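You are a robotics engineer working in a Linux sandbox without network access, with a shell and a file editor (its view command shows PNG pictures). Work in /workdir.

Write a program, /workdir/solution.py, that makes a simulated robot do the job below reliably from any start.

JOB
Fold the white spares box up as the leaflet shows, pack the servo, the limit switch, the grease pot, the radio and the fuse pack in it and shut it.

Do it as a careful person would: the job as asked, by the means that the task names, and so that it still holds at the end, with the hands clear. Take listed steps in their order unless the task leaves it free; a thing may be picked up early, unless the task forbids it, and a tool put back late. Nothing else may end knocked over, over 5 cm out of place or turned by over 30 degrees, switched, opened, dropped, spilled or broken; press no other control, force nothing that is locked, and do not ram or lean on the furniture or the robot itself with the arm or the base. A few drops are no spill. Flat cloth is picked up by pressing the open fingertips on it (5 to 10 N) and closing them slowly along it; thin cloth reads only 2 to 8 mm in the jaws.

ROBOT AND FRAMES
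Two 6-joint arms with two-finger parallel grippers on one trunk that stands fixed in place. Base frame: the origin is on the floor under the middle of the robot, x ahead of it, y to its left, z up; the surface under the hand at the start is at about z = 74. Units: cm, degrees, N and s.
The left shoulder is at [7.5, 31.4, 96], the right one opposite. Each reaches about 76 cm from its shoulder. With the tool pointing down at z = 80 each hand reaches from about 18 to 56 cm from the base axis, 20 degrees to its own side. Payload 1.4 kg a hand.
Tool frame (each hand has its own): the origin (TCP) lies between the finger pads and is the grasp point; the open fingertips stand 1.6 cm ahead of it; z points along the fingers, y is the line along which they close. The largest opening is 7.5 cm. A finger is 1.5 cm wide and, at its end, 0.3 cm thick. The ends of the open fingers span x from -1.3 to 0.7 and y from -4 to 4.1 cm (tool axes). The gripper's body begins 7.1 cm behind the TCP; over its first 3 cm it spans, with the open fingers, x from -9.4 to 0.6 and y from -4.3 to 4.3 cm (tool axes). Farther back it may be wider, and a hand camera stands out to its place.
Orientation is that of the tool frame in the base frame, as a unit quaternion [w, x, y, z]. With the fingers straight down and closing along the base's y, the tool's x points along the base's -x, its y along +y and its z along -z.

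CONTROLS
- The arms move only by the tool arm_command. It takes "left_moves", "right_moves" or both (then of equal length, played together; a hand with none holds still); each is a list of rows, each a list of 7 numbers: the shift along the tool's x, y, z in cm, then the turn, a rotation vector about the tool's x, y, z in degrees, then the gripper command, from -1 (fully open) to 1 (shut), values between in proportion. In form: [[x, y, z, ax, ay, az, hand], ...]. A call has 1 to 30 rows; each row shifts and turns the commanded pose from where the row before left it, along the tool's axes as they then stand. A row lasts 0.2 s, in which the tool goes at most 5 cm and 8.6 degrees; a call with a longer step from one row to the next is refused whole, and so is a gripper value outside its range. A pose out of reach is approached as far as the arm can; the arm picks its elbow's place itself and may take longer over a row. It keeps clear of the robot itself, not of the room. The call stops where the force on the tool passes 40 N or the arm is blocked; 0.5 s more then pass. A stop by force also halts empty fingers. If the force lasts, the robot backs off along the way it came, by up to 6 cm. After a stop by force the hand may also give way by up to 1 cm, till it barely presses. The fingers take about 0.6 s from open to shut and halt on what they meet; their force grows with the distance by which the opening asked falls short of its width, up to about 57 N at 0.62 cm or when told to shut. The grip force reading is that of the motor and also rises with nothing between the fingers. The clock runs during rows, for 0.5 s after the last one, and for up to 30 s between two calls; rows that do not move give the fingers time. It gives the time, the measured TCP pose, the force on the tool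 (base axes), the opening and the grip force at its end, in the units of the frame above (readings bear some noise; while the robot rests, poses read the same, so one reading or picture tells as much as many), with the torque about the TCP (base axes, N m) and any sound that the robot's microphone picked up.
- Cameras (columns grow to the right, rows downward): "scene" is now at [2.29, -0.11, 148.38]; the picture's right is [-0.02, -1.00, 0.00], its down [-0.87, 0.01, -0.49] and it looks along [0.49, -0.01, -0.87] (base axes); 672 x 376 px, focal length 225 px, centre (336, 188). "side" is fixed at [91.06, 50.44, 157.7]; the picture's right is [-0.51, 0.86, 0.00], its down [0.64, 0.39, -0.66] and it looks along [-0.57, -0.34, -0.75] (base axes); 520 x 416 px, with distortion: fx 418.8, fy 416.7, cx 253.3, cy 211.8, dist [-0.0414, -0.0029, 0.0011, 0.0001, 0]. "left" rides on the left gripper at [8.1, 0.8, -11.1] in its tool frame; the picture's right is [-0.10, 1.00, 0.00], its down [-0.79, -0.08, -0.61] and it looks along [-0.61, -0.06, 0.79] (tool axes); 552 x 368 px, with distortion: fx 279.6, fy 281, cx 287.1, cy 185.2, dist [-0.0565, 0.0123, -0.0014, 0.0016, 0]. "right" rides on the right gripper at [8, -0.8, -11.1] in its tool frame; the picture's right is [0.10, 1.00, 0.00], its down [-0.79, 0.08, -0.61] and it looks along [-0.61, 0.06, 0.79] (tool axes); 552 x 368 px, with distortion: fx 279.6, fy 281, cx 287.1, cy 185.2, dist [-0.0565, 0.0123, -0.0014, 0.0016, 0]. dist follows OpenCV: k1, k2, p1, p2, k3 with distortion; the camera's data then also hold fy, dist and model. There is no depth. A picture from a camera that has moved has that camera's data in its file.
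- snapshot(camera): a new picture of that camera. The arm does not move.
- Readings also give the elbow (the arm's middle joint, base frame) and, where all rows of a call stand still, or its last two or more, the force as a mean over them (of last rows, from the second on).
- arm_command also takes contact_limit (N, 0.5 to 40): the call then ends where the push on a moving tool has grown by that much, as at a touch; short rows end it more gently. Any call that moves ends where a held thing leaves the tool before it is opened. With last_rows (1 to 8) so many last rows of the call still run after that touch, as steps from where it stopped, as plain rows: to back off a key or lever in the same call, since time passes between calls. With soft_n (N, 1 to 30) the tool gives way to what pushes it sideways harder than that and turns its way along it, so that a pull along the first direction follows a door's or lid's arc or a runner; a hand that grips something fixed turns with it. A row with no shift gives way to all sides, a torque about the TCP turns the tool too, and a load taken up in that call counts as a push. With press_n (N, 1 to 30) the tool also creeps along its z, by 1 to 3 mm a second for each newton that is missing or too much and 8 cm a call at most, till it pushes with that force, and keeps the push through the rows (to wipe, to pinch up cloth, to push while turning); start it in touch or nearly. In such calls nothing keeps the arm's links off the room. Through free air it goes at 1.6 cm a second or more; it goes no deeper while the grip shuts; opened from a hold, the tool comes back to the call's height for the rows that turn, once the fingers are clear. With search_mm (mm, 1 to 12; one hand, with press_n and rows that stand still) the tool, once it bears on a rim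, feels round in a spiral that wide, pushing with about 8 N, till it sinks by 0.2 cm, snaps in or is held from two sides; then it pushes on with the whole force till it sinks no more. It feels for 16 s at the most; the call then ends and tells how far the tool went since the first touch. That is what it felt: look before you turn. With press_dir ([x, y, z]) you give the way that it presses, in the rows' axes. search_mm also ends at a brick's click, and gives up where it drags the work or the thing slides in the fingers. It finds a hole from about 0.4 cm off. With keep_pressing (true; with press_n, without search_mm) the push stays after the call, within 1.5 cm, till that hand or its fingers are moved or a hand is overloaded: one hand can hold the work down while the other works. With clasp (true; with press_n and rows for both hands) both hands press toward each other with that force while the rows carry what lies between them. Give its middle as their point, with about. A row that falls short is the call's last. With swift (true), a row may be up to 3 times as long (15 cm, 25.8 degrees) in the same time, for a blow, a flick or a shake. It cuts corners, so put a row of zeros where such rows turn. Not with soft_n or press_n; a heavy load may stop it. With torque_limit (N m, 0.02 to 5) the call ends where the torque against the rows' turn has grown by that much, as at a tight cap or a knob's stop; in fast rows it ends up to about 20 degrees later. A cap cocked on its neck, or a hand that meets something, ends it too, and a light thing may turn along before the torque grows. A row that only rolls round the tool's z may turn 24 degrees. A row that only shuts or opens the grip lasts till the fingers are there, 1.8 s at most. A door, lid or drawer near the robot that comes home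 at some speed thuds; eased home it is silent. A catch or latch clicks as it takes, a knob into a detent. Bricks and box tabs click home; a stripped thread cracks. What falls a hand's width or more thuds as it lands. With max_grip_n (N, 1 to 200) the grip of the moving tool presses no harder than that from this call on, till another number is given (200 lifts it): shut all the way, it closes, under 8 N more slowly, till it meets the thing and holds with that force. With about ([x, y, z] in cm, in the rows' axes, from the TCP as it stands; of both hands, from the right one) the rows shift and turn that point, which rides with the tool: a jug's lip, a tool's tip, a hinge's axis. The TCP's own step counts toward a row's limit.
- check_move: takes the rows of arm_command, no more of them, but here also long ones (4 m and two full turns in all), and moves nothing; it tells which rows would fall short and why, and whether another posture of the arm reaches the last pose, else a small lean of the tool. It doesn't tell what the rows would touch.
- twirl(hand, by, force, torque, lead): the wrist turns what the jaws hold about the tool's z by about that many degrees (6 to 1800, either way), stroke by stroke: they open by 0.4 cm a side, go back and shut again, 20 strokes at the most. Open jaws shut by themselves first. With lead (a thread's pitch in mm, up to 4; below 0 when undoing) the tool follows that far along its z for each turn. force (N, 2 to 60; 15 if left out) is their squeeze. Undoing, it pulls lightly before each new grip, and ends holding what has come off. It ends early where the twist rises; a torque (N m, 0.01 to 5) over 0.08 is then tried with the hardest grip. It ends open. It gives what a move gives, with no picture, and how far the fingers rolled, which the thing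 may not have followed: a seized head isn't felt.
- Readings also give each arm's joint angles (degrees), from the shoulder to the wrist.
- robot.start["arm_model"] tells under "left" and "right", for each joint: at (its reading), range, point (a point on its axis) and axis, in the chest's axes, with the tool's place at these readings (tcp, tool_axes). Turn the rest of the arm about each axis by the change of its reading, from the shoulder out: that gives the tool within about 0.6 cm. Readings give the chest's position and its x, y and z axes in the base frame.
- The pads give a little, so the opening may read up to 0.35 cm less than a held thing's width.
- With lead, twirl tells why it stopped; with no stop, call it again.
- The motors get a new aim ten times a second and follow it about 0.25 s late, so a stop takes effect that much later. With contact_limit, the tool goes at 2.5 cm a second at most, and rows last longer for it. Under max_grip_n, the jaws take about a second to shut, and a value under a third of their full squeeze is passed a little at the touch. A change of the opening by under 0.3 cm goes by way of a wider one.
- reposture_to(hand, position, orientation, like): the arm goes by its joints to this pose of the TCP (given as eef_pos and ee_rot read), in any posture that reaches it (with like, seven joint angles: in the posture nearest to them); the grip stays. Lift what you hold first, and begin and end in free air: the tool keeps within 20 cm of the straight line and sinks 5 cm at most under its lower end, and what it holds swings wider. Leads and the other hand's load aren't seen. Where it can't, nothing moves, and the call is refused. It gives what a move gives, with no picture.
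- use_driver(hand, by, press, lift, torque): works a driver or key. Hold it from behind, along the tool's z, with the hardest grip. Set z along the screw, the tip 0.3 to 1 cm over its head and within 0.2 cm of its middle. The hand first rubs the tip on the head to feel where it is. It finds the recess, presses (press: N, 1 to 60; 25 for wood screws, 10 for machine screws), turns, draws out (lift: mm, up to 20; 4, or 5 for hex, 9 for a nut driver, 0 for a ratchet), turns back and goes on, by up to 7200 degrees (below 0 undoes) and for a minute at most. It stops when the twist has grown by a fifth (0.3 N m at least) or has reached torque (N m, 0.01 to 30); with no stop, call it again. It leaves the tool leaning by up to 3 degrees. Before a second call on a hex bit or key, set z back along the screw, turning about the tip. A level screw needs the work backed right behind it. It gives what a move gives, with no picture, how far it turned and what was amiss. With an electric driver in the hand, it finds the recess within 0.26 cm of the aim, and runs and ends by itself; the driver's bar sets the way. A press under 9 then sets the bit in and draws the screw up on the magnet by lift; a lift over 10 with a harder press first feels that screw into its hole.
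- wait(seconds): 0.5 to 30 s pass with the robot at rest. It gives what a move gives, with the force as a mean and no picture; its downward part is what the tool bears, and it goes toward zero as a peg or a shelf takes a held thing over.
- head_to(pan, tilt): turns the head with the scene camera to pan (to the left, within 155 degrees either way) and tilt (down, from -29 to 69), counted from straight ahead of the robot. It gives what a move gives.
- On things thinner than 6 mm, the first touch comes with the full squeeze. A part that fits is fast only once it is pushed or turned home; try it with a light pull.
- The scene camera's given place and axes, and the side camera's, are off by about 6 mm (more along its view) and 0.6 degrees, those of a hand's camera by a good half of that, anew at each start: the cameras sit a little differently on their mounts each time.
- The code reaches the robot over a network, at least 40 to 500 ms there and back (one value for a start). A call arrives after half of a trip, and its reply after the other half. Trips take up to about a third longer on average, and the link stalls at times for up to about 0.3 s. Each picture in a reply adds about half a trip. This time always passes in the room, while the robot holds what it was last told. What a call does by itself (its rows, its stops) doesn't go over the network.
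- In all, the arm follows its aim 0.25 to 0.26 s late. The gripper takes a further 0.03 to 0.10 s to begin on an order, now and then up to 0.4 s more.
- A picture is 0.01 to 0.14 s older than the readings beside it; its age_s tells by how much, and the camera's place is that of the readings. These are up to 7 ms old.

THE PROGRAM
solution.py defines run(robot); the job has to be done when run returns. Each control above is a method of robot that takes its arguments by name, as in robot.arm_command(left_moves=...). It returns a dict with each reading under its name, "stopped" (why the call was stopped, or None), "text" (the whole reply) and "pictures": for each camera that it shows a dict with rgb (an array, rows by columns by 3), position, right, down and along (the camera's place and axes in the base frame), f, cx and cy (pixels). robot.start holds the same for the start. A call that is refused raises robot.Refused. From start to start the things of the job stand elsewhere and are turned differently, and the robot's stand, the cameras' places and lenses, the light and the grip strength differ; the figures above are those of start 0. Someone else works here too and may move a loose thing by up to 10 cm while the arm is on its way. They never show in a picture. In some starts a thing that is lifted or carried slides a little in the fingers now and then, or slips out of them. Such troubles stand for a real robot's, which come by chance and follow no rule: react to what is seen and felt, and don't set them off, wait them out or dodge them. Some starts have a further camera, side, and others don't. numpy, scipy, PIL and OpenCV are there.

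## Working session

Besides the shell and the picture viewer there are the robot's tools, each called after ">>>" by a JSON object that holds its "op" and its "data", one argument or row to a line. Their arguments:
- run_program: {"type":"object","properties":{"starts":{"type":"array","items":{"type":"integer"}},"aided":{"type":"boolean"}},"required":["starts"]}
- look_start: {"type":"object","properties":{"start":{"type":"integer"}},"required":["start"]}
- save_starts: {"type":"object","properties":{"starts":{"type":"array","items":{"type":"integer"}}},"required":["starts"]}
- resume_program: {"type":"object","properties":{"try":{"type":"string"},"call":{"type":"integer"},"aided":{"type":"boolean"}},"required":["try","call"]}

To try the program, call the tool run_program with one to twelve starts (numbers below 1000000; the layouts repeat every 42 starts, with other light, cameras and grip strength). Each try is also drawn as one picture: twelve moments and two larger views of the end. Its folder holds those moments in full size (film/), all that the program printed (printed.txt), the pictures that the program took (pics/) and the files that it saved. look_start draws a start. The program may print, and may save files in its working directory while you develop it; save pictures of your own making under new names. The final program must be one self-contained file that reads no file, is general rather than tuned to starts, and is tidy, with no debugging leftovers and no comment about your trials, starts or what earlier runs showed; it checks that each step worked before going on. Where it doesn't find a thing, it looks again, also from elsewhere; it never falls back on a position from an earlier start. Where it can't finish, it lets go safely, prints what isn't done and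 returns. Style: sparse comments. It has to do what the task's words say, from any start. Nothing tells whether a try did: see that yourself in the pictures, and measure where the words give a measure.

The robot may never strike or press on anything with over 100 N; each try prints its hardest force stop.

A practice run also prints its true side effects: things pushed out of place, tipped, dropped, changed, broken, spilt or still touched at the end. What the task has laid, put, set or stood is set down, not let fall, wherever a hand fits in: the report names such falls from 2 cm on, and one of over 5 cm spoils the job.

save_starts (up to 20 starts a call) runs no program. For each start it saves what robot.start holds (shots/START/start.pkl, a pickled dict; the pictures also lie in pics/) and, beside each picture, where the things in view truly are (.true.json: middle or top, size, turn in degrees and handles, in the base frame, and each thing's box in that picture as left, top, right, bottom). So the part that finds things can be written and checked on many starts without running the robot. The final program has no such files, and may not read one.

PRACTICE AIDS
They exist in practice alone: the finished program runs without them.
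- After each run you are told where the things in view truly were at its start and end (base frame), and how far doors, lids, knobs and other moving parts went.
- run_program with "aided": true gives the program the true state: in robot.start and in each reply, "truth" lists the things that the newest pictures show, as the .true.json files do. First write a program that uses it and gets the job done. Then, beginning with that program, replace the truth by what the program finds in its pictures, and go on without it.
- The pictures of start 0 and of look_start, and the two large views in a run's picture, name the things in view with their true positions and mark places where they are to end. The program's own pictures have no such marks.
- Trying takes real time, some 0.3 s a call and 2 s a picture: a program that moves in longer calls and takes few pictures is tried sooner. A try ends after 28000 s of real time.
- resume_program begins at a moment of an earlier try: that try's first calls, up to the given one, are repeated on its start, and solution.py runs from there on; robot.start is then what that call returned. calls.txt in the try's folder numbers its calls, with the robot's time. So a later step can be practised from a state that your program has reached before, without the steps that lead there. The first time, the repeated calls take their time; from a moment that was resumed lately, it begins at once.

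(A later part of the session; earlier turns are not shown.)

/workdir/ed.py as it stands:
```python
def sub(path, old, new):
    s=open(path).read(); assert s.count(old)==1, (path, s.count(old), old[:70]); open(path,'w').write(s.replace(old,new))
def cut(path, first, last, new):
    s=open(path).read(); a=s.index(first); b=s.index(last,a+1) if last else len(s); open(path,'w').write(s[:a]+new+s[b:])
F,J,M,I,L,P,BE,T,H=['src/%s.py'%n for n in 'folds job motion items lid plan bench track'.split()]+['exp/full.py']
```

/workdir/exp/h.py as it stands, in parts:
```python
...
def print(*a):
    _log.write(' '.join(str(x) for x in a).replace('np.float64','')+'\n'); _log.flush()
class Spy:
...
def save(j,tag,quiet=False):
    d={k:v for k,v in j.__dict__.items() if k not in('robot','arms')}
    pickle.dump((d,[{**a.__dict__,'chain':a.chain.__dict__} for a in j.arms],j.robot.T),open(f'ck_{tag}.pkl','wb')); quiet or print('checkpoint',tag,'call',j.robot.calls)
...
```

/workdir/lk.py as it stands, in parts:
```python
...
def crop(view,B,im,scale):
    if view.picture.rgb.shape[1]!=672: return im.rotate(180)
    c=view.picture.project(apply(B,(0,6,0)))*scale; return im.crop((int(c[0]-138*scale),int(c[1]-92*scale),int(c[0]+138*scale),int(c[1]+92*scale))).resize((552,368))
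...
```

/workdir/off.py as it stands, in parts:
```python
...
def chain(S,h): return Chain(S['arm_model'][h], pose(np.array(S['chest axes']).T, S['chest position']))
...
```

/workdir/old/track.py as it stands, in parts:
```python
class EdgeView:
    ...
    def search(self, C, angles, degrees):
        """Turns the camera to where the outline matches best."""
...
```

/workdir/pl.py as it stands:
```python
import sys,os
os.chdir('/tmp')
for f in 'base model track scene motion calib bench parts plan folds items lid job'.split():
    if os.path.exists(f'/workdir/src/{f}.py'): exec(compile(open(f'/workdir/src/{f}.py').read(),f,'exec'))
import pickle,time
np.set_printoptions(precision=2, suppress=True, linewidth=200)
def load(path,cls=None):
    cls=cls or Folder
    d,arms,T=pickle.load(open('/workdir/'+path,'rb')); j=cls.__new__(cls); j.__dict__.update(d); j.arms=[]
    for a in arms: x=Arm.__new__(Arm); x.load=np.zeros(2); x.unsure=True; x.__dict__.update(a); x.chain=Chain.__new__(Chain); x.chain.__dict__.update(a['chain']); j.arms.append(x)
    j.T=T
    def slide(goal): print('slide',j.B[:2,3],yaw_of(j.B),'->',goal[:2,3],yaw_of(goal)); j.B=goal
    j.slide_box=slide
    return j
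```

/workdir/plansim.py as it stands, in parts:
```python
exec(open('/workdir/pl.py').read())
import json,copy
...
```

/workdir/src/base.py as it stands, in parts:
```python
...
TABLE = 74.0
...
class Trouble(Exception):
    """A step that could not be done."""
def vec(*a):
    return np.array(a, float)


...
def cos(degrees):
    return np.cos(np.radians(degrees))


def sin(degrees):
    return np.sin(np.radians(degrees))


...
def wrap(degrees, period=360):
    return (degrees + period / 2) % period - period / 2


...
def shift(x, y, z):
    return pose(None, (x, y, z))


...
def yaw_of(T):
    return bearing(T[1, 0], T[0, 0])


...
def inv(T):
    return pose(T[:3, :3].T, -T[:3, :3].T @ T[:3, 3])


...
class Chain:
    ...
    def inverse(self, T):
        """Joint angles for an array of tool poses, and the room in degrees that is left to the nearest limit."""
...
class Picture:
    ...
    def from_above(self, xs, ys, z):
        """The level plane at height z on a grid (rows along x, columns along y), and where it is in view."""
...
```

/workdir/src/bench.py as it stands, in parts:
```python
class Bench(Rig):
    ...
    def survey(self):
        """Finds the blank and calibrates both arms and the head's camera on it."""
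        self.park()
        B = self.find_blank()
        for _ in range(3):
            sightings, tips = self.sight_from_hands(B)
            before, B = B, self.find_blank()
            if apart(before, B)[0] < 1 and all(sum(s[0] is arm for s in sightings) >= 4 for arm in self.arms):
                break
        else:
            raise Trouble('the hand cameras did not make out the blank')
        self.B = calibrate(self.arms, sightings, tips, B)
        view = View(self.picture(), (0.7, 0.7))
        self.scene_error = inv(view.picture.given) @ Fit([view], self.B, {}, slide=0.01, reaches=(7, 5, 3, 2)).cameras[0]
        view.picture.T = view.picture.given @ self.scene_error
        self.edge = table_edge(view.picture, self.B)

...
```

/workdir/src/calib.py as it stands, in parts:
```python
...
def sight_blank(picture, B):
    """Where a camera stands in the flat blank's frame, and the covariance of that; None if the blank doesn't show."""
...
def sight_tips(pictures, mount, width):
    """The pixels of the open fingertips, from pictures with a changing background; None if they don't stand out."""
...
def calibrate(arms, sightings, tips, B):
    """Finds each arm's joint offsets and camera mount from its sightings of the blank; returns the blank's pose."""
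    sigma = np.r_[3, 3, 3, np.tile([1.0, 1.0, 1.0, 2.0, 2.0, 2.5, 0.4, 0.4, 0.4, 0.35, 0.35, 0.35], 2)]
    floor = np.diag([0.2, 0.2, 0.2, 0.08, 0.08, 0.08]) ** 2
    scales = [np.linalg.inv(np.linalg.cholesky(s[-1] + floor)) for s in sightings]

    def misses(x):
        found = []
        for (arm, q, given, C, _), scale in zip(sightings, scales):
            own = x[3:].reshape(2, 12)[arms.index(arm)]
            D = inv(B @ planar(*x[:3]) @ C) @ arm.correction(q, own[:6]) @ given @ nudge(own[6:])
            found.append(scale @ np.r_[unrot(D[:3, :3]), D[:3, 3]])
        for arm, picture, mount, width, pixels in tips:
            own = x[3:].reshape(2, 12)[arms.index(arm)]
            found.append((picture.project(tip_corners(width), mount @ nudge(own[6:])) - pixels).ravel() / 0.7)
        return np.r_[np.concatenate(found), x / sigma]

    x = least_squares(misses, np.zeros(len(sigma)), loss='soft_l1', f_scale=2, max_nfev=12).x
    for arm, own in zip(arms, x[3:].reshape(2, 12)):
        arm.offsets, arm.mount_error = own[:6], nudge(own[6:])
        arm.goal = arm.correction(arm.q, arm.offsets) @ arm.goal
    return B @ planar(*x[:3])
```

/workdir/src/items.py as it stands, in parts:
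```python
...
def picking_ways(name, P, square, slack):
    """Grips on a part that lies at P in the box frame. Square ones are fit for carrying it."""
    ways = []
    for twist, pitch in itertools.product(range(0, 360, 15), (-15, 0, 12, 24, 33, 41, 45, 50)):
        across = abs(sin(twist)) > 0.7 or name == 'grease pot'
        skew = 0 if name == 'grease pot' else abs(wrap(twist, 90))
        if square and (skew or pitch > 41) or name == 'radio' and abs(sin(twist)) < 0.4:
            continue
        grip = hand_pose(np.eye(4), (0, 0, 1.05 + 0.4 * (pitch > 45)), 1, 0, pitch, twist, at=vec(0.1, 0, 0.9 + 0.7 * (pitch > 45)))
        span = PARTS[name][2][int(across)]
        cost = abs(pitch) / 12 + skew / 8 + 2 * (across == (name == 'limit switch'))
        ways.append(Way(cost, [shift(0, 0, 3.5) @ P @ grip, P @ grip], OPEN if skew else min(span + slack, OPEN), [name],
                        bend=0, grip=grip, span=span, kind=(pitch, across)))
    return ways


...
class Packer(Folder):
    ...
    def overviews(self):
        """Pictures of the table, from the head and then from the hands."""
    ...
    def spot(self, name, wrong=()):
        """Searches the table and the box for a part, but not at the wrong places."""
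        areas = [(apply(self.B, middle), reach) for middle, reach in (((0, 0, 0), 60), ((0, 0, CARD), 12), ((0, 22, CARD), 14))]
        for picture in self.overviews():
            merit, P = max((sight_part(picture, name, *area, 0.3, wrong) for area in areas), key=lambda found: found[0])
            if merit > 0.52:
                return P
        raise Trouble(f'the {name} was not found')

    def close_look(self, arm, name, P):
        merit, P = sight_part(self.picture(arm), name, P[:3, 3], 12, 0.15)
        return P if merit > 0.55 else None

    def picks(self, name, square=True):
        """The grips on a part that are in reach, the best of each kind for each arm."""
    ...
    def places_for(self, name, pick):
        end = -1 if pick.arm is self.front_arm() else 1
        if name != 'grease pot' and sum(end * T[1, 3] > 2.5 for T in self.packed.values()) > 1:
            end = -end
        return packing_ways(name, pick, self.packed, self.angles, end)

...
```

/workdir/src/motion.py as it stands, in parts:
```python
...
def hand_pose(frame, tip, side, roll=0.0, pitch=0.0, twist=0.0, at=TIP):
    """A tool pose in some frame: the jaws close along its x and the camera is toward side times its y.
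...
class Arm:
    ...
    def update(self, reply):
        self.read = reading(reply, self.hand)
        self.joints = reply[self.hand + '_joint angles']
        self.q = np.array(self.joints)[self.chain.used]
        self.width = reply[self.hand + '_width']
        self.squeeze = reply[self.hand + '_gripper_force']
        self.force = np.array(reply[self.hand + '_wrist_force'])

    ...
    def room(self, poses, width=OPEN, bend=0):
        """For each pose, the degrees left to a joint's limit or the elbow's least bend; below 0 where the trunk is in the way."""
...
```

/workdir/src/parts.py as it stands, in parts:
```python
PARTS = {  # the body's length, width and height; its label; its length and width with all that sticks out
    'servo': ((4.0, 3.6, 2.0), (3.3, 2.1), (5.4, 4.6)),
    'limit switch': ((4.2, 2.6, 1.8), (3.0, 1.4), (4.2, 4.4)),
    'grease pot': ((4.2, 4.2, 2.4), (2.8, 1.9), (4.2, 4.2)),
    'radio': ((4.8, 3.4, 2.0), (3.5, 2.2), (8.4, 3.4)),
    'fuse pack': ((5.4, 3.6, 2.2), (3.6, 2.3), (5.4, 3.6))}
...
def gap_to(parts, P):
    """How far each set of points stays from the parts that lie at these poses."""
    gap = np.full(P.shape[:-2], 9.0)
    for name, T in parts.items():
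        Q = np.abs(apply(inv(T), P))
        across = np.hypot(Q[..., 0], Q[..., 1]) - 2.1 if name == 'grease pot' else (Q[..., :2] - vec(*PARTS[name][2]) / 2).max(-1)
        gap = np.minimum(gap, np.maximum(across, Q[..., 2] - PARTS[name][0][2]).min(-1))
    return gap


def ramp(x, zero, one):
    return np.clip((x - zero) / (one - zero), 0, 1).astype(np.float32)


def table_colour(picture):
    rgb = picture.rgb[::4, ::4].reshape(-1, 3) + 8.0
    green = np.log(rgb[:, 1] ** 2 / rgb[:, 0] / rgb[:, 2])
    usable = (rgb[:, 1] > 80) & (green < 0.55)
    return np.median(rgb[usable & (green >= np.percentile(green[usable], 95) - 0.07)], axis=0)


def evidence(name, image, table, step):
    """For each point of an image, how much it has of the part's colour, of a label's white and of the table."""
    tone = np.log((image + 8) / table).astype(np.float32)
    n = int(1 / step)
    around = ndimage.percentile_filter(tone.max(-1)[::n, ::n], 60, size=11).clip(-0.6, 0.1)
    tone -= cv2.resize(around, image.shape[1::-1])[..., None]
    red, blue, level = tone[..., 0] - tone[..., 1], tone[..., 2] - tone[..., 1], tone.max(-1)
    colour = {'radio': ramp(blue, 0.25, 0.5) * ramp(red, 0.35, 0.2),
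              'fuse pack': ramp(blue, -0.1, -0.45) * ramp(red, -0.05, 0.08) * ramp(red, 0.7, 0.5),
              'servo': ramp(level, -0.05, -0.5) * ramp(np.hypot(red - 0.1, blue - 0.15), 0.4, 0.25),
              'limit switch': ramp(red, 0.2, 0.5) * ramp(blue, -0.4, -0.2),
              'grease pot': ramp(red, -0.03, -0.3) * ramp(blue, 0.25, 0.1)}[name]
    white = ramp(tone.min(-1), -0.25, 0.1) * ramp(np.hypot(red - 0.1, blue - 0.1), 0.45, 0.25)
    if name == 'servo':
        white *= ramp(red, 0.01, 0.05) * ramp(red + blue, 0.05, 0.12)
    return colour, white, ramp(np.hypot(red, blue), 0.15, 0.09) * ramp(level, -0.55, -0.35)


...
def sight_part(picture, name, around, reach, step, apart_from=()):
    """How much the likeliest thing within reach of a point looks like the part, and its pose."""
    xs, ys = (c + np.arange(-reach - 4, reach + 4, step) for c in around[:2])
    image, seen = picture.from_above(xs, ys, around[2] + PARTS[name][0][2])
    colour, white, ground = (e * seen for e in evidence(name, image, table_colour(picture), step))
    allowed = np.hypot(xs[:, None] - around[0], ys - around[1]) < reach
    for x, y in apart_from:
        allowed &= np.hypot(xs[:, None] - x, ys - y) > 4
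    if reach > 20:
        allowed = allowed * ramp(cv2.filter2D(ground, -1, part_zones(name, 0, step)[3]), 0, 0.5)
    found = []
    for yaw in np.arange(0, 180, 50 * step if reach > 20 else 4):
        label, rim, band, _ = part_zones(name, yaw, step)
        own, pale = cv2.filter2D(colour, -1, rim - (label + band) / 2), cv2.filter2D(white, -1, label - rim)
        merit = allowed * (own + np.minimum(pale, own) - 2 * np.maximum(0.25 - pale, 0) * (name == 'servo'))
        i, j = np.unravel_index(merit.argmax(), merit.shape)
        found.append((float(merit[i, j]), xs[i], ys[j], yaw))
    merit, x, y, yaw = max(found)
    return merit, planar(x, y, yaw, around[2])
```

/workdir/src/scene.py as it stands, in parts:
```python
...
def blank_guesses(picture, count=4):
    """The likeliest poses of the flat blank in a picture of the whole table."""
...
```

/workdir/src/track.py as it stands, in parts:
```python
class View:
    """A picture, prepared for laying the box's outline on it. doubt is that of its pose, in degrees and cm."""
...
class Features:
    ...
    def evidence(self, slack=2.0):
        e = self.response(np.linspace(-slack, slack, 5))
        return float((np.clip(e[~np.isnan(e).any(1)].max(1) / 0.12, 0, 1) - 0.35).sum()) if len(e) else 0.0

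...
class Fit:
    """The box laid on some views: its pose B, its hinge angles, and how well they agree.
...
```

```bash
cd /workdir && cat > /tmp/cal.py <<'EOF'
exec(open('/workdir/pl.py').read())
import glob,json,re
from PIL import Image
def pic(p):
    d=json.load(open(p)); d['rgb']=np.array(Image.open(p[:-4]+'png').convert('RGB')); return Picture(d)
src=open('/workdir/src/calib.py').read()
for r in sys.argv[1:]:
    L=open(f'/workdir/runs/{r}/log.txt').read(); m=re.search(r'\[(\d+) .*survey B=\((.*?)\) true\((.*?)\)',L); true=np.array(eval(m[3]))
    j=load(f'runs/{r}/ck_{m[1]}.pkl',Job)
    fs=sorted(glob.glob(f'/workdir/runs/{r}/pics/0*.json'))
    sc=[f for f in fs if 'scene' in f and '000_' not in f]
    view=View(pic(sc[0]),(0.6,0.6)); B=max((Fit([view], B, {}, slide=3, reaches=(5, 3, 2)) for B in blank_guesses(view.picture)),key=lambda f: f.merit).B
    S=[];tips=[]
    for arm in j.arms:
        p0=pic(f'/workdir/runs/{r}/pics/000_{arm.hand}.json')
        ps=[pic(f) for f in fs if arm.hand in f[-11:] and '000_' not in f][:7]
        st=pickle.load(open(f'/workdir/runs/{r}/look_{min(int(x.split("_")[-1][:-4]) for x in glob.glob(f"/workdir/runs/{r}/look_*"))}.pkl','rb'))
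        lk=[x for x in sorted(glob.glob(f'/workdir/runs/{r}/look_*')) ]
        mount=None
        for x in lk:
            d=pickle.load(open(x,'rb'))
            if not os.path.exists(x.replace('look_','ck_')) or len(d['views'])<2: continue
            jj=load(x.replace('look_','ck_')[9:],Job); a=jj.arms[j.arms.index(arm)]; M=inv(a.read)@d['views'][0][0]['given']
            if abs(M[0,3]-8)<1 and abs(M[2,3]+11)<1 and abs(M[1,3])<1.5: mount=M; break
        for p in ps:
            q=arm.chain.inverse(p.given@inv(mount))[0]; seen=sight_blank(p,B)
            if seen: S.append((arm,q,p.given,*seen))
        px=sight_tips(ps,mount,7.5)
        if px is not None: tips.append((arm,ps[0],mount,7.5,px))
    out=f'{r[-3:]} head %.1f,%.1f,%.1f n{len(S)} t{len(tips)}'%(B[0,3]-true[0],B[1,3]-true[1],wrap(yaw_of(B)-true[2]))
    for sg in ('3, 3, 3','1.2, 1.2, 0.8'):
        exec(src.replace('np.r_[3, 3, 3,',f'np.r_[{sg},').replace('max_nfev=12).x','max_nfev=12); global RES; RES=x.fun[:6*len(sightings)]; x=x.x'))
        C=calibrate(j.arms,S,tips,B); out+=' | %.1f,%.1f,%.1f rms %.2f max %.1f'%(C[0,3]-true[0],C[1,3]-true[1],wrap(yaw_of(C)-true[2]),np.sqrt((RES**2).mean()),abs(RES).max())+' '+str([round(a.offsets[0],1) for a in j.arms]).replace('np.float64','')
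    print(out,flush=True)
EOF
(OMP_NUM_THREADS=1 python3 /tmp/cal.py 080_start100 080_start102 080_start107 080_start86 > /tmp/o1 2>&1 &  OMP_NUM_THREADS=1 python3 /tmp/cal.py 080_start112 080_start89 079_start77 079_start81 > /tmp/o2 2>&1; wait); cat /tmp/o1 /tmp/o2
```

```text
Traceback (most recent call last):
  File "/tmp/cal.py", line 17, in <module>
    st=pickle.load(open(f'/workdir/runs/{r}/look_{min(int(x.split("_")[-1][:-4]) for x in glob.glob(f"/workdir/runs/{r}/look_*"))}.pkl','rb'))
                   ~~~~^^^^^^^^^^^^^^^^^^^^^^^^^^^^^^^^^^^^^^^^^^^^^^^^^^^^^^^^^^^^^^^^^^^^^^^^^^^^^^^^^^^^^^^^^^^^^^^^^^^^^^^^^^^^^^^^^^^^^^
FileNotFoundError: [Errno 2] No such file or directory: '/workdir/runs/080_start100/look_63.pkl'
Traceback (most recent call last):
  File "/tmp/cal.py", line 17, in <module>
    st=pickle.load(open(f'/workdir/runs/{r}/look_{min(int(x.split("_")[-1][:-4]) for x in glob.glob(f"/workdir/runs/{r}/look_*"))}.pkl','rb'))
                   ~~~~^^^^^^^^^^^^^^^^^^^^^^^^^^^^^^^^^^^^^^^^^^^^^^^^^^^^^^^^^^^^^^^^^^^^^^^^^^^^^^^^^^^^^^^^^^^^^^^^^^^^^^^^^^^^^^^^^^^^^^
FileNotFoundError: [Errno 2] No such file or directory: '/workdir/runs/080_start112/look_62.pkl'
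```

```bash
cd /workdir && sed -i '/st=pickle.load/d' /tmp/cal.py; (OMP_NUM_THREADS=1 python3 /tmp/cal.py 080_start100 080_start102 080_start107 080_start86 > /tmp/o1 2>&1 &  OMP_NUM_THREADS=1 python3 /tmp/cal.py 080_start112 080_start89 079_start77 079_start81 > /tmp/o2 2>&1; wait); cat /tmp/o1 /tmp/o2 | cut -c1-250
```

```text
Traceback (most recent call last):
  File "/tmp/cal.py", line 25, in <module>
    q=arm.chain.inverse(p.given@inv(mount))[0]; seen=sight_blank(p,B)
                                ~~~^^^^^^^
  File "base", line 79, in inv
TypeError: 'NoneType' object is not subscriptable
112 head -0.7,0.2,0.4 n14 t2 | 0.1,1.4,2.6 rms 0.90 max 3.0 [(-2.7), (2.4)] | 0.1,1.4,2.5 rms 0.91 max 3.0 [(-2.7), (2.4)]
t89 head 1.2,0.3,0.0 n14 t2 | -0.1,0.3,0.0 rms 0.88 max 3.2 [(-0.9), (0.6)] | -0.1,0.3,0.0 rms 0.88 max 3.2 [(-0.9), (0.6)]
t77 head 0.6,-0.8,-0.0 n14 t2 | -0.1,1.1,2.3 rms 0.60 max 1.8 [(-2.4), (1.9)] | -0.1,1.0,2.2 rms 0.61 max 1.9 [(-2.4), (1.8)]
t81 head -0.5,0.6,0.2 n14 t2 | -1.4,1.1,1.7 rms 0.79 max 2.2 [(-2.6), (2.1)] | -1.4,1.1,1.6 rms 0.79 max 2.3 [(-2.6), (2.1)]
```

```bash
cd /workdir && OMP_NUM_THREADS=1 python3 - <<'EOF'
exec(open('/workdir/pl.py').read())
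import glob,json,re
from PIL import Image
def pic(p):
    d=json.load(open(p)); d['rgb']=np.array(Image.open(p[:-4]+'png').convert('RGB')); return Picture(d)
r='080_start102'; j=load(f'runs/{r}/ck_48.pkl',Job)
f=[f for f in sorted(glob.glob(f'/workdir/runs/{r}/pics/0[56]*scene.json'))][4]; p=pic(f); p.T=p.given@j.scene_error
wrong=[]
for k in range(4):
    m,P=sight_part(p,'servo',j.B[:3,3],60,0.3,wrong); print(round(m,2),P[:2,3]); wrong.append(P[:2,3])
im=Image.fromarray(p.rgb).crop((200,80,520,300)).resize((1120,770),Image.BICUBIC); im.save('/workdir/v/a.png')
EOF
```

```text
0.41 [ 34.36 -24.49]
0.39 [ 63.76 -17.59]
0.36 [64.96  8.51]
0.32 [91.66 25.31]
```

View /workdir/v/a.png

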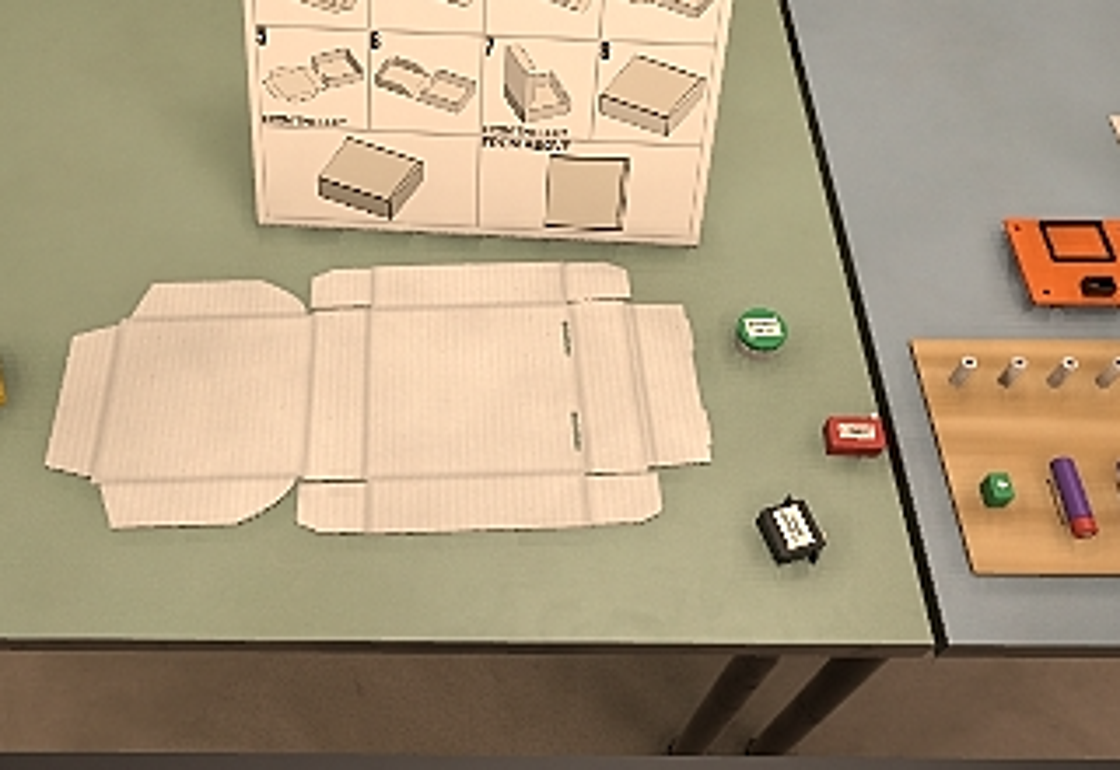

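```bash
cd /workdir && python3 - <<'EOF'
import glob,re,numpy as np,collections
R=collections.defaultdict(list)
for f in glob.glob('runs/07[89]_*/log.txt')+glob.glob('runs/080_*/log.txt'):
    for l in open(f):
        m=re.search(r'close \w+ (.*?) merit (\S+) \((.*?)\).*true \[(.*?)\]',l)
        if m:
            e=np.linalg.norm(np.array(eval(m[3])[:2])-np.array(eval(m[4])[:2])); R[m[1],bool(e<3)].append(float(m[2]))
        elif ' close ' in l: R['other',0].append(float(re.search(r'merit (\S+)',l)[1]))
for k in sorted(R): print(k,len(R[k]),sorted(R[k])[:7])
EOF
cat > /tmp/sv.py <<'EOF'
exec(open('/workdir/pl.py').read())
import glob,json,re
from PIL import Image
def pic(p):
    d=json.load(open(p)); d['rgb']=np.array(Image.open(p[:-4]+'png').convert('RGB')); return Picture(d)
S=[]
for r in sorted(glob.glob('/workdir/runs/07[89]_*')+glob.glob('/workdir/runs/080_*')):
    L=open(f'{r}/log.txt').read(); m=re.search(r'\[(\d+) .*survey B=',L); j=load(f'{r[9:]}/ck_{m[1]}.pkl',Job)
    fs=[f for f in sorted(glob.glob(f'{r}/pics/0*scene.json')) if int(f.split('/')[-1][:3])>40]
    p=pic(fs[2]); p.T=p.given
    S.append((r[-3:],p,j.B,{n:np.array(j.T[n]['centre'][:2]) for n in PARTS if n in j.T}))
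pickle.dump([(a,p.__dict__,B,T) for a,p,B,T in S],open('/tmp/heads.pkl','wb'))
W=[]
for a,p,B,T in S:
    c=T['servo']; xs,ys=(v+np.arange(-6,6,0.3) for v in c); im,seen=p.from_above(xs,ys,TABLE+2); 
    xs,ys=(v+np.arange(-18,18,0.3) for v in c); big,_=p.from_above(xs,ys,TABLE+2); e=[x[40:80,40:80] for x in evidence('servo',big,table_colour(p),0.3)]
    m=sight_part(p,'servo',np.r_[c,TABLE],3,0.3)[0]; print(a,'%.2f'%m,end='; ')
    W.append((m,np.concatenate([im[:40,:40]]+[np.repeat(x[...,None]*255,3,2) for x in e[:2]],0)))
W.sort(key=lambda w:w[0]); Image.fromarray(np.concatenate([w[1] for w in W[:8]+W[-2:]],1).astype(np.uint8)).resize((1200,360),0).save('/workdir/v/a.png')
EOF
OMP_NUM_THREADS=1 python3 /tmp/sv.py
```

```text
('fuse pack', False) 4 [0.09, 1.54, 1.55, 1.59]
('fuse pack', True) 78 [0.86, 0.92, 0.99, 1.0, 1.01, 1.05, 1.09]
('grease pot', False) 1 [0.01]
('grease pot', True) 69 [0.44, 0.75, 0.92, 0.96, 1.02, 1.07, 1.1]
('limit switch', True) 69 [0.58, 0.69, 0.7, 0.9, 0.94, 0.95, 1.05]
('radio', False) 3 [1.18, 1.19, 1.21]
('radio', True) 95 [0.78, 1.03, 1.07, 1.08, 1.09, 1.1, 1.12]
('servo', False) 10 [0.32, 0.46, 0.46, 0.46, 0.47, 0.47, 0.48]
('servo', True) 78 [0.99, 1.02, 1.05, 1.1, 1.15, 1.15, 1.16]
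t42 0.73; t43 1.14; t45 1.18; t49 1.28; t61 0.71; t62 0.98; t64 0.98; t66 0.86; t69 1.04; t73 1.22; t77 0.70; t81 0.99; t46 1.19; t53 1.13; t54 1.06; t57 0.88; t61 0.87; t62 0.98; t66 0.89; t67 1.07; t75 0.94; t76 1.11; t77 0.68; t81 0.98; 100 1.01; 102 0.40; 107 0.94; 112 1.00; 117 1.01; 120 1.22; t86 1.15; t89 1.35; t92 1.14; t93 1.27; t95 1.18; t97 0.95; 
```

View /workdir/v/a.png

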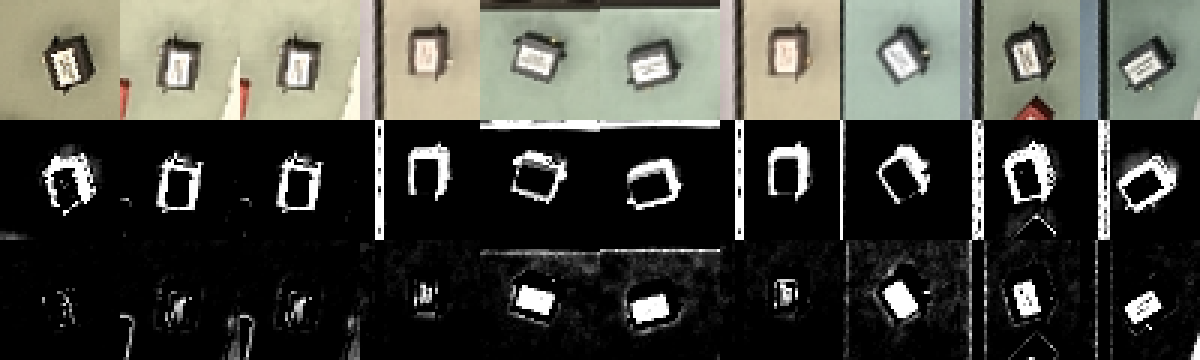

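```bash
cd /workdir && python3 - <<'EOF'
from ed import *
sub('/workdir/src/parts.py',"        white *= ramp(red, 0.01, 0.05) * ramp(red + blue, 0.05, 0.12)","        white *= np.maximum(ramp(red, 0.01, 0.05) * ramp(red + blue, 0.05, 0.12), ramp(image.max(-1), 225, 245) * ramp(level, 0.05, 0.2))")
EOF
cat > /tmp/sv2.py <<'EOF'
exec(open('/workdir/pl.py').read())
for a,d,B,T in pickle.load(open('/tmp/heads.pkl','rb'))[int(sys.argv[1])::2]:
    p=Picture.__new__(Picture); p.__dict__.update(d); c=T['servo']
    m,P=sight_part(p,'servo',B[:3,3],60,0.3); m2,P2=sight_part(p,'servo',B[:3,3],60,0.3,[c])
    print(a,'%.2f%s/%.2f'%(m,'' if np.linalg.norm(P[:2,3]-c)<3.5 else 'WRONG',m2),end='; ',flush=True)
EOF
(OMP_NUM_THREADS=1 python3 /tmp/sv2.py 0 > /tmp/o1 2>&1 &  OMP_NUM_THREADS=1 python3 /tmp/sv2.py 1 > /tmp/o2 2>&1; wait); cat /tmp/o1 /tmp/o2; echo; python3 - <<'EOF'
import json,glob,numpy as np
out=[]
for s in range(42):
    T={}
    for f in glob.glob(f'/workdir/shots/{s}/pics/000_*.true.json'):
        d=json.load(open(f)); T.update({t['name']:t for t in (d if isinstance(d,list) else d['things'])})
    for n in ('servo','limit switch','grease pot','radio','fuse pack'):
        if n not in T: out.append((0,s,n,'unseen')); continue
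        c=T[n]['centre']; r=np.hypot(c[0]-7.5,abs(c[1])-31.4)
        if r>63: out.append((round(r,1),s,n,c[:2]))
print(sorted(out,reverse=True))
EOF
grep "^9 " /tmp/plansim.out; grep "^33 " /tmp/plansim.out
```

```text
t42 0.67/0.41; t45 1.13/0.48; t61 1.15/0.32; t64 0.94/0.40; t69 1.07/0.32; t77 1.29/0.41; t46 1.12/0.41; t54 1.06/0.30; t61 1.17/0.31; t66 0.83/0.29; t75 0.92/0.57; t77 1.27/0.38; 100 1.03/0.38; 107 0.95/0.33; 117 0.94/0.30; t86 1.03/0.51; t92 1.05/0.44; t95 1.19/0.41; t43 1.09/0.33; t49 1.26/0.53; t62 0.94/0.50; t66 0.85/0.31; t73 1.14/0.37; t81 0.98/0.27; t53 1.09/0.32; t57 0.88/0.31; t62 0.93/0.51; t67 1.00/0.46; t76 1.12/0.34; t81 0.97/0.28; 102 1.07/0.43; 112 1.00/0.42; 120 1.12/0.43; t89 1.27/0.51; t93 1.15/0.48; t97 1.07/0.42; 
[(np.float64(68.3), 9, 'limit switch', [74.2, -16.5]), (np.float64(67.6), 39, 'grease pot', [73.3, -16.0]), (np.float64(66.9), 11, 'servo', [71.1, -10.7]), (np.float64(65.3), 6, 'radio', [72.8, 30.9]), (np.float64(65.2), 34, 'servo', [72.7, -32.9]), (np.float64(63.7), 31, 'limit switch', [68.6, -13.4])]
9 B(49,7,33) e32 s+l s-l be+l be-r fe-r >(39,4,15) fe+r rlr lift >(41,-2,-15) tuck w-l >(41,-2,3) w+l fpl serR0 [lim50 74,-16+-16,0] limR24 greR0 radL0 fusL12 hoist raise 30s
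33 B(50,19,-179) e32 s+l >(46,19,-167) s-l be+l fe-l fe+l >(42,22,-179) be-l rll lift >(40,22,-173) tuck w+r w-r >(40,19,-173) fpr serR24 >(40,13,175) limR24 [gre33 64,-18+-11,-4] greR24 [rad41 60,51+-15,-5] radL0 [fus45 69,42+-15,-5] fusL0 hoist raise 41s
```

```bash
cd /workdir && python3 - <<'EOF'
from ed import *
sub('/workdir/src/parts.py',"2 * np.maximum(0.25 - pale, 0) * (name == 'servo'))","(0.13 + 2 * np.maximum(0.25 - pale, 0)) * (name == 'servo'))")
cut(I,"        for picture in self.overviews():\n            merit, P = max(","    def close_look",'''        best = (0, None)
        for picture in self.overviews():
            best = max(best, *(sight_part(picture, name, *area, 0.3, wrong) for area in areas), key=lambda found: found[0])
            if best[0] > 0.62:
                break
        if best[0] < 0.45:
            raise Trouble(f'the {name} was not found')
        return best[1]

''')
cut(I,"    for twist, pitch in itertools.product(range(0, 360, 15), (-15","        across =","""    slants = [(pitch, 0) for pitch in (-15, 0, 12, 24, 33, 41, 45, 50)] + [(50, 0.9), (50, 1.6)]
    for twist, (pitch, short) in itertools.product(range(0, 360, 15), slants):
""")
sub(I,"""        grip = hand_pose(np.eye(4), (0, 0, 1.05 + 0.4 * (pitch > 45)), 1, 0, pitch, twist, at=vec(0.1, 0, 0.9 + 0.7 * (pitch > 45)))
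""","""        tip = (-short * sin(twist), short * cos(twist), 1.05 + 0.4 * (pitch > 45))
        grip = hand_pose(np.eye(4), tip, 1, 0, pitch, twist, at=vec(0.1, 0, 0.9 + 0.7 * (pitch > 45)))
""")
sub(I,"cost = abs(pitch) / 12 + skew / 8 +","cost = abs(pitch) / 12 + skew / 8 + 3 * short +")
# head camera: start from its own sighting of the blank
sub(BE,"""        view = View(self.picture(), (0.7, 0.7))
        self.scene_error = inv(view.picture.given) @ Fit([view], self.B, {}, slide=0.01, reaches=(7, 5, 3, 2)).cameras[0]
""","""        view = View(self.picture(), (0.7, 0.7))
        view.picture.T = self.B @ inv(B) @ view.picture.given
        self.scene_error = inv(view.picture.given) @ Fit([view], self.B, {}, slide=0.01, reaches=(5, 3, 2)).cameras[0]
""")
EOF
OMP_NUM_THREADS=1 python3 - <<'EOF'
exec(open('/workdir/pl.py').read())
import glob
ck=max(glob.glob('/workdir/runs/080_start93/ck_*'),key=lambda s:int(s.split('_')[-1][:-4])); j=load(ck[9:],Job); n='limit switch'; P0=j.loose[n]; print(P0[:2,3],yaw_of(P0),j.T[n]['centre'])
for dx in (-2,-1,0,1,2):
    j.loose[n]=shift(dx,0,0)@P0
    print(dx,[(p.kind[0],round(p.cost,1),np.round((j.loose[n]@p.grip)[:2,3],1),round(float(p.arm.room(j.B@p.poses).min()),1)) for p in j.picks(n,False)])
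for a,d,B,T in pickle.load(open('/tmp/heads.pkl','rb'))[::2]:
    p=Picture.__new__(Picture); p.__dict__.update(d); print(' '.join('%.2f'%sight_part(p,n,np.r_[c,TABLE],21,0.3)[0] for n,c in T.items()),end=' | ')
EOF
```

```text
[ 73.87 -14.37] 75.0 [74.2, -16.5, 74.9]
-2 [(50, np.float64(7.3), array([ 70.7, -14.4]), 7.7), (50, np.float64(13.5), array([ 70.9, -15. ]), 6.4)]
-1 [(50, np.float64(8.8), array([ 71.7, -14.4]), 2.9), (50, np.float64(14.9), array([ 71.9, -15. ]), 1.5)]
0 [(50, np.float64(11.6), array([ 71.8, -14.4]), 2.4), (50, np.float64(17.9), array([ 72.1, -15.4]), 0.7)]
1 [(50, np.float64(14.2), array([ 72.1, -14.4]), 1.0)]
2 []
0.56 1.43 1.25 1.00 1.03 | 1.05 1.17 1.21 1.14 1.30 | 1.05 1.07 1.03 1.24 1.20 | 0.80 1.33 1.15 1.30 1.09 | 0.90 1.05 1.00 0.71 1.24 | 1.13 1.24 1.22 1.08 0.90 | 1.02 1.24 1.14 1.34 0.90 | 0.93 1.10 0.96 1.20 0.96 | 1.03 1.12 1.02 1.25 1.22 | 0.76 1.20 1.23 1.30 1.03 | 0.77 1.01 1.08 0.80 0.84 | 1.13 1.24 1.22 1.08 0.90 | 0.87 1.17 1.24 1.05 1.32 | 0.81 1.32 1.29 1.23 1.23 | 0.82 1.16 1.12 0.82 0.93 | 0.92 1.24 1.18 1.22 1.26 | 0.94 1.33 1.23 1.12 1.22 | 1.03 1.19 1.05 0.96 0.98 | 
```

```bash
cd /workdir && grep -H MOVED runs/0[78]*/log.txt | sed 's/runs.//; s/.log.txt: *MOVED//' | cut -c1-100 | tail -24; OMP_NUM_THREADS=1 python3 - <<'EOF'
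exec(open('/workdir/pl.py').read())
import glob
cks=sorted(glob.glob('/workdir/runs/080_start117/ck_8*'),key=lambda s:int(s.split('_')[-1][:-4])); j=load(cks[2][9:],Job); n='radio'
print(cks[2],j.B[:2,3],yaw_of(j.B),{k:(P[:2,3],round(yaw_of(P))) for k,P in j.packed.items()},j.loose[n][:2,3],yaw_of(j.loose[n]),{k:round(a) for k,a in j.angles.items()})
for p in j.picks(n):
    ws=j.places_for(n,p); print(p.arm.hand,p.kind,round(p.cost,1),[(w.place[:2,3],round(yaw_of(w.place)),round(w.cost-p.cost,1),round(float(p.arm.room(j.B@w.poses,w.width).min()))) for w in ws])
EOF
```

```text
076_start15 782 grease pot [38.7, -22.7, 76.2] [41.3, -22.1, 75.2]
076_start2 566 box [42.0, -2.7, 74.2] [43.3, -2.2, 76.3]
076_start2 568 box [43.4, -2.1, 76.1] [44.1, -0.2, 74.1]
076_start33 313 box [43.6, 23.5, 74.2] [49.0, 24.5, 74.4]
076_start33 315 box [49.1, 24.5, 74.3] [45.9, 24.7, 74.2]
076_start4 605 box [42.5, 5.0, 74.2] [42.6, 5.3, 77.1]
076_start4 609 box [42.0, 4.8, 77.4] [39.9, 3.2, 74.1]
076_start9 274 box [47.6, 6.8, 74.3] [50.4, 7.7, 74.5]
078_start81 996 servo [43.7, -11.2, 75.3] [44.5, -6.1, 75.3]
078_start81 996 limit switch [34.2, -10.6, 75.2] [35.0, -5.5, 75.2]
078_start81 996 grease pot [39.5, -6.6, 75.5] [40.3, -1.5, 75.5]
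078_start81 996 radio [46.2, -7.1, 75.3] [46.9, -1.9, 75.3]
078_start81 996 fuse pack [32.9, -5.2, 75.4] [33.6, -0.3, 75.4]
078_start81 996 box [39.5, -6.2, 74.1] [40.2, -0.9, 74.1]
079_start46 312 box [42.4, 11.7, 74.1] [48.5, 8.4, 74.2]
079_start53 714 box [53.1, -4.4, 74.2] [40.5, 2.4, 74.1]
079_start54 408 box [46.1, -9.9, 74.2] [42.4, -18.9, 74.1]
079_start57 398 box [44.3, 5.6, 74.1] [42.5, 0.0, 74.2]
079_start61 327 box [46.1, 9.0, 74.1] [46.3, 6.0, 74.2]
079_start61 339 grease pot [35.3, -11.7, 75.2] [32.4, -6.2, 75.2]
079_start61 360 box [46.0, 6.0, 74.1] [39.4, 6.4, 74.1]
080_start86 429 box [40.7, -4.4, 74.2] [40.8, -4.0, 77.4]
080_start86 430 box [40.8, -4.0, 77.4] [40.4, -3.9, 74.1]
080_start95 422 box [45.2, 1.6, 74.1] [45.4, 16.3, 74.1]
/workdir/runs/080_start117/ck_829.pkl [41.72 11.74] 168.8950478601644 {'servo': (array([4.29, 3.37]), -93), 'limit switch': (array([-4.58,  4.48]), -1), 'grease pot': (array([-1.19, -1.13]), -157)} [47.19 40.7 ] 156.0 {'front': 87, 'roll': 178, 'back': 0, 'lid': 0, 'flap': 60, 'side+': 90, 'front ear+': 90, 'back ear+': 90, 'wing+': 93, 'side-': 89, 'front ear-': 90, 'back ear-': 92, 'wing-': 95}
left (0, np.True_) 0.0 []
left (12, np.True_) 1.0 []
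left (24, np.True_) 2.0 []
left (33, np.True_) 2.8 []
left (-15, np.True_) 3.0 []
left (41, np.True_) 3.4 []
```

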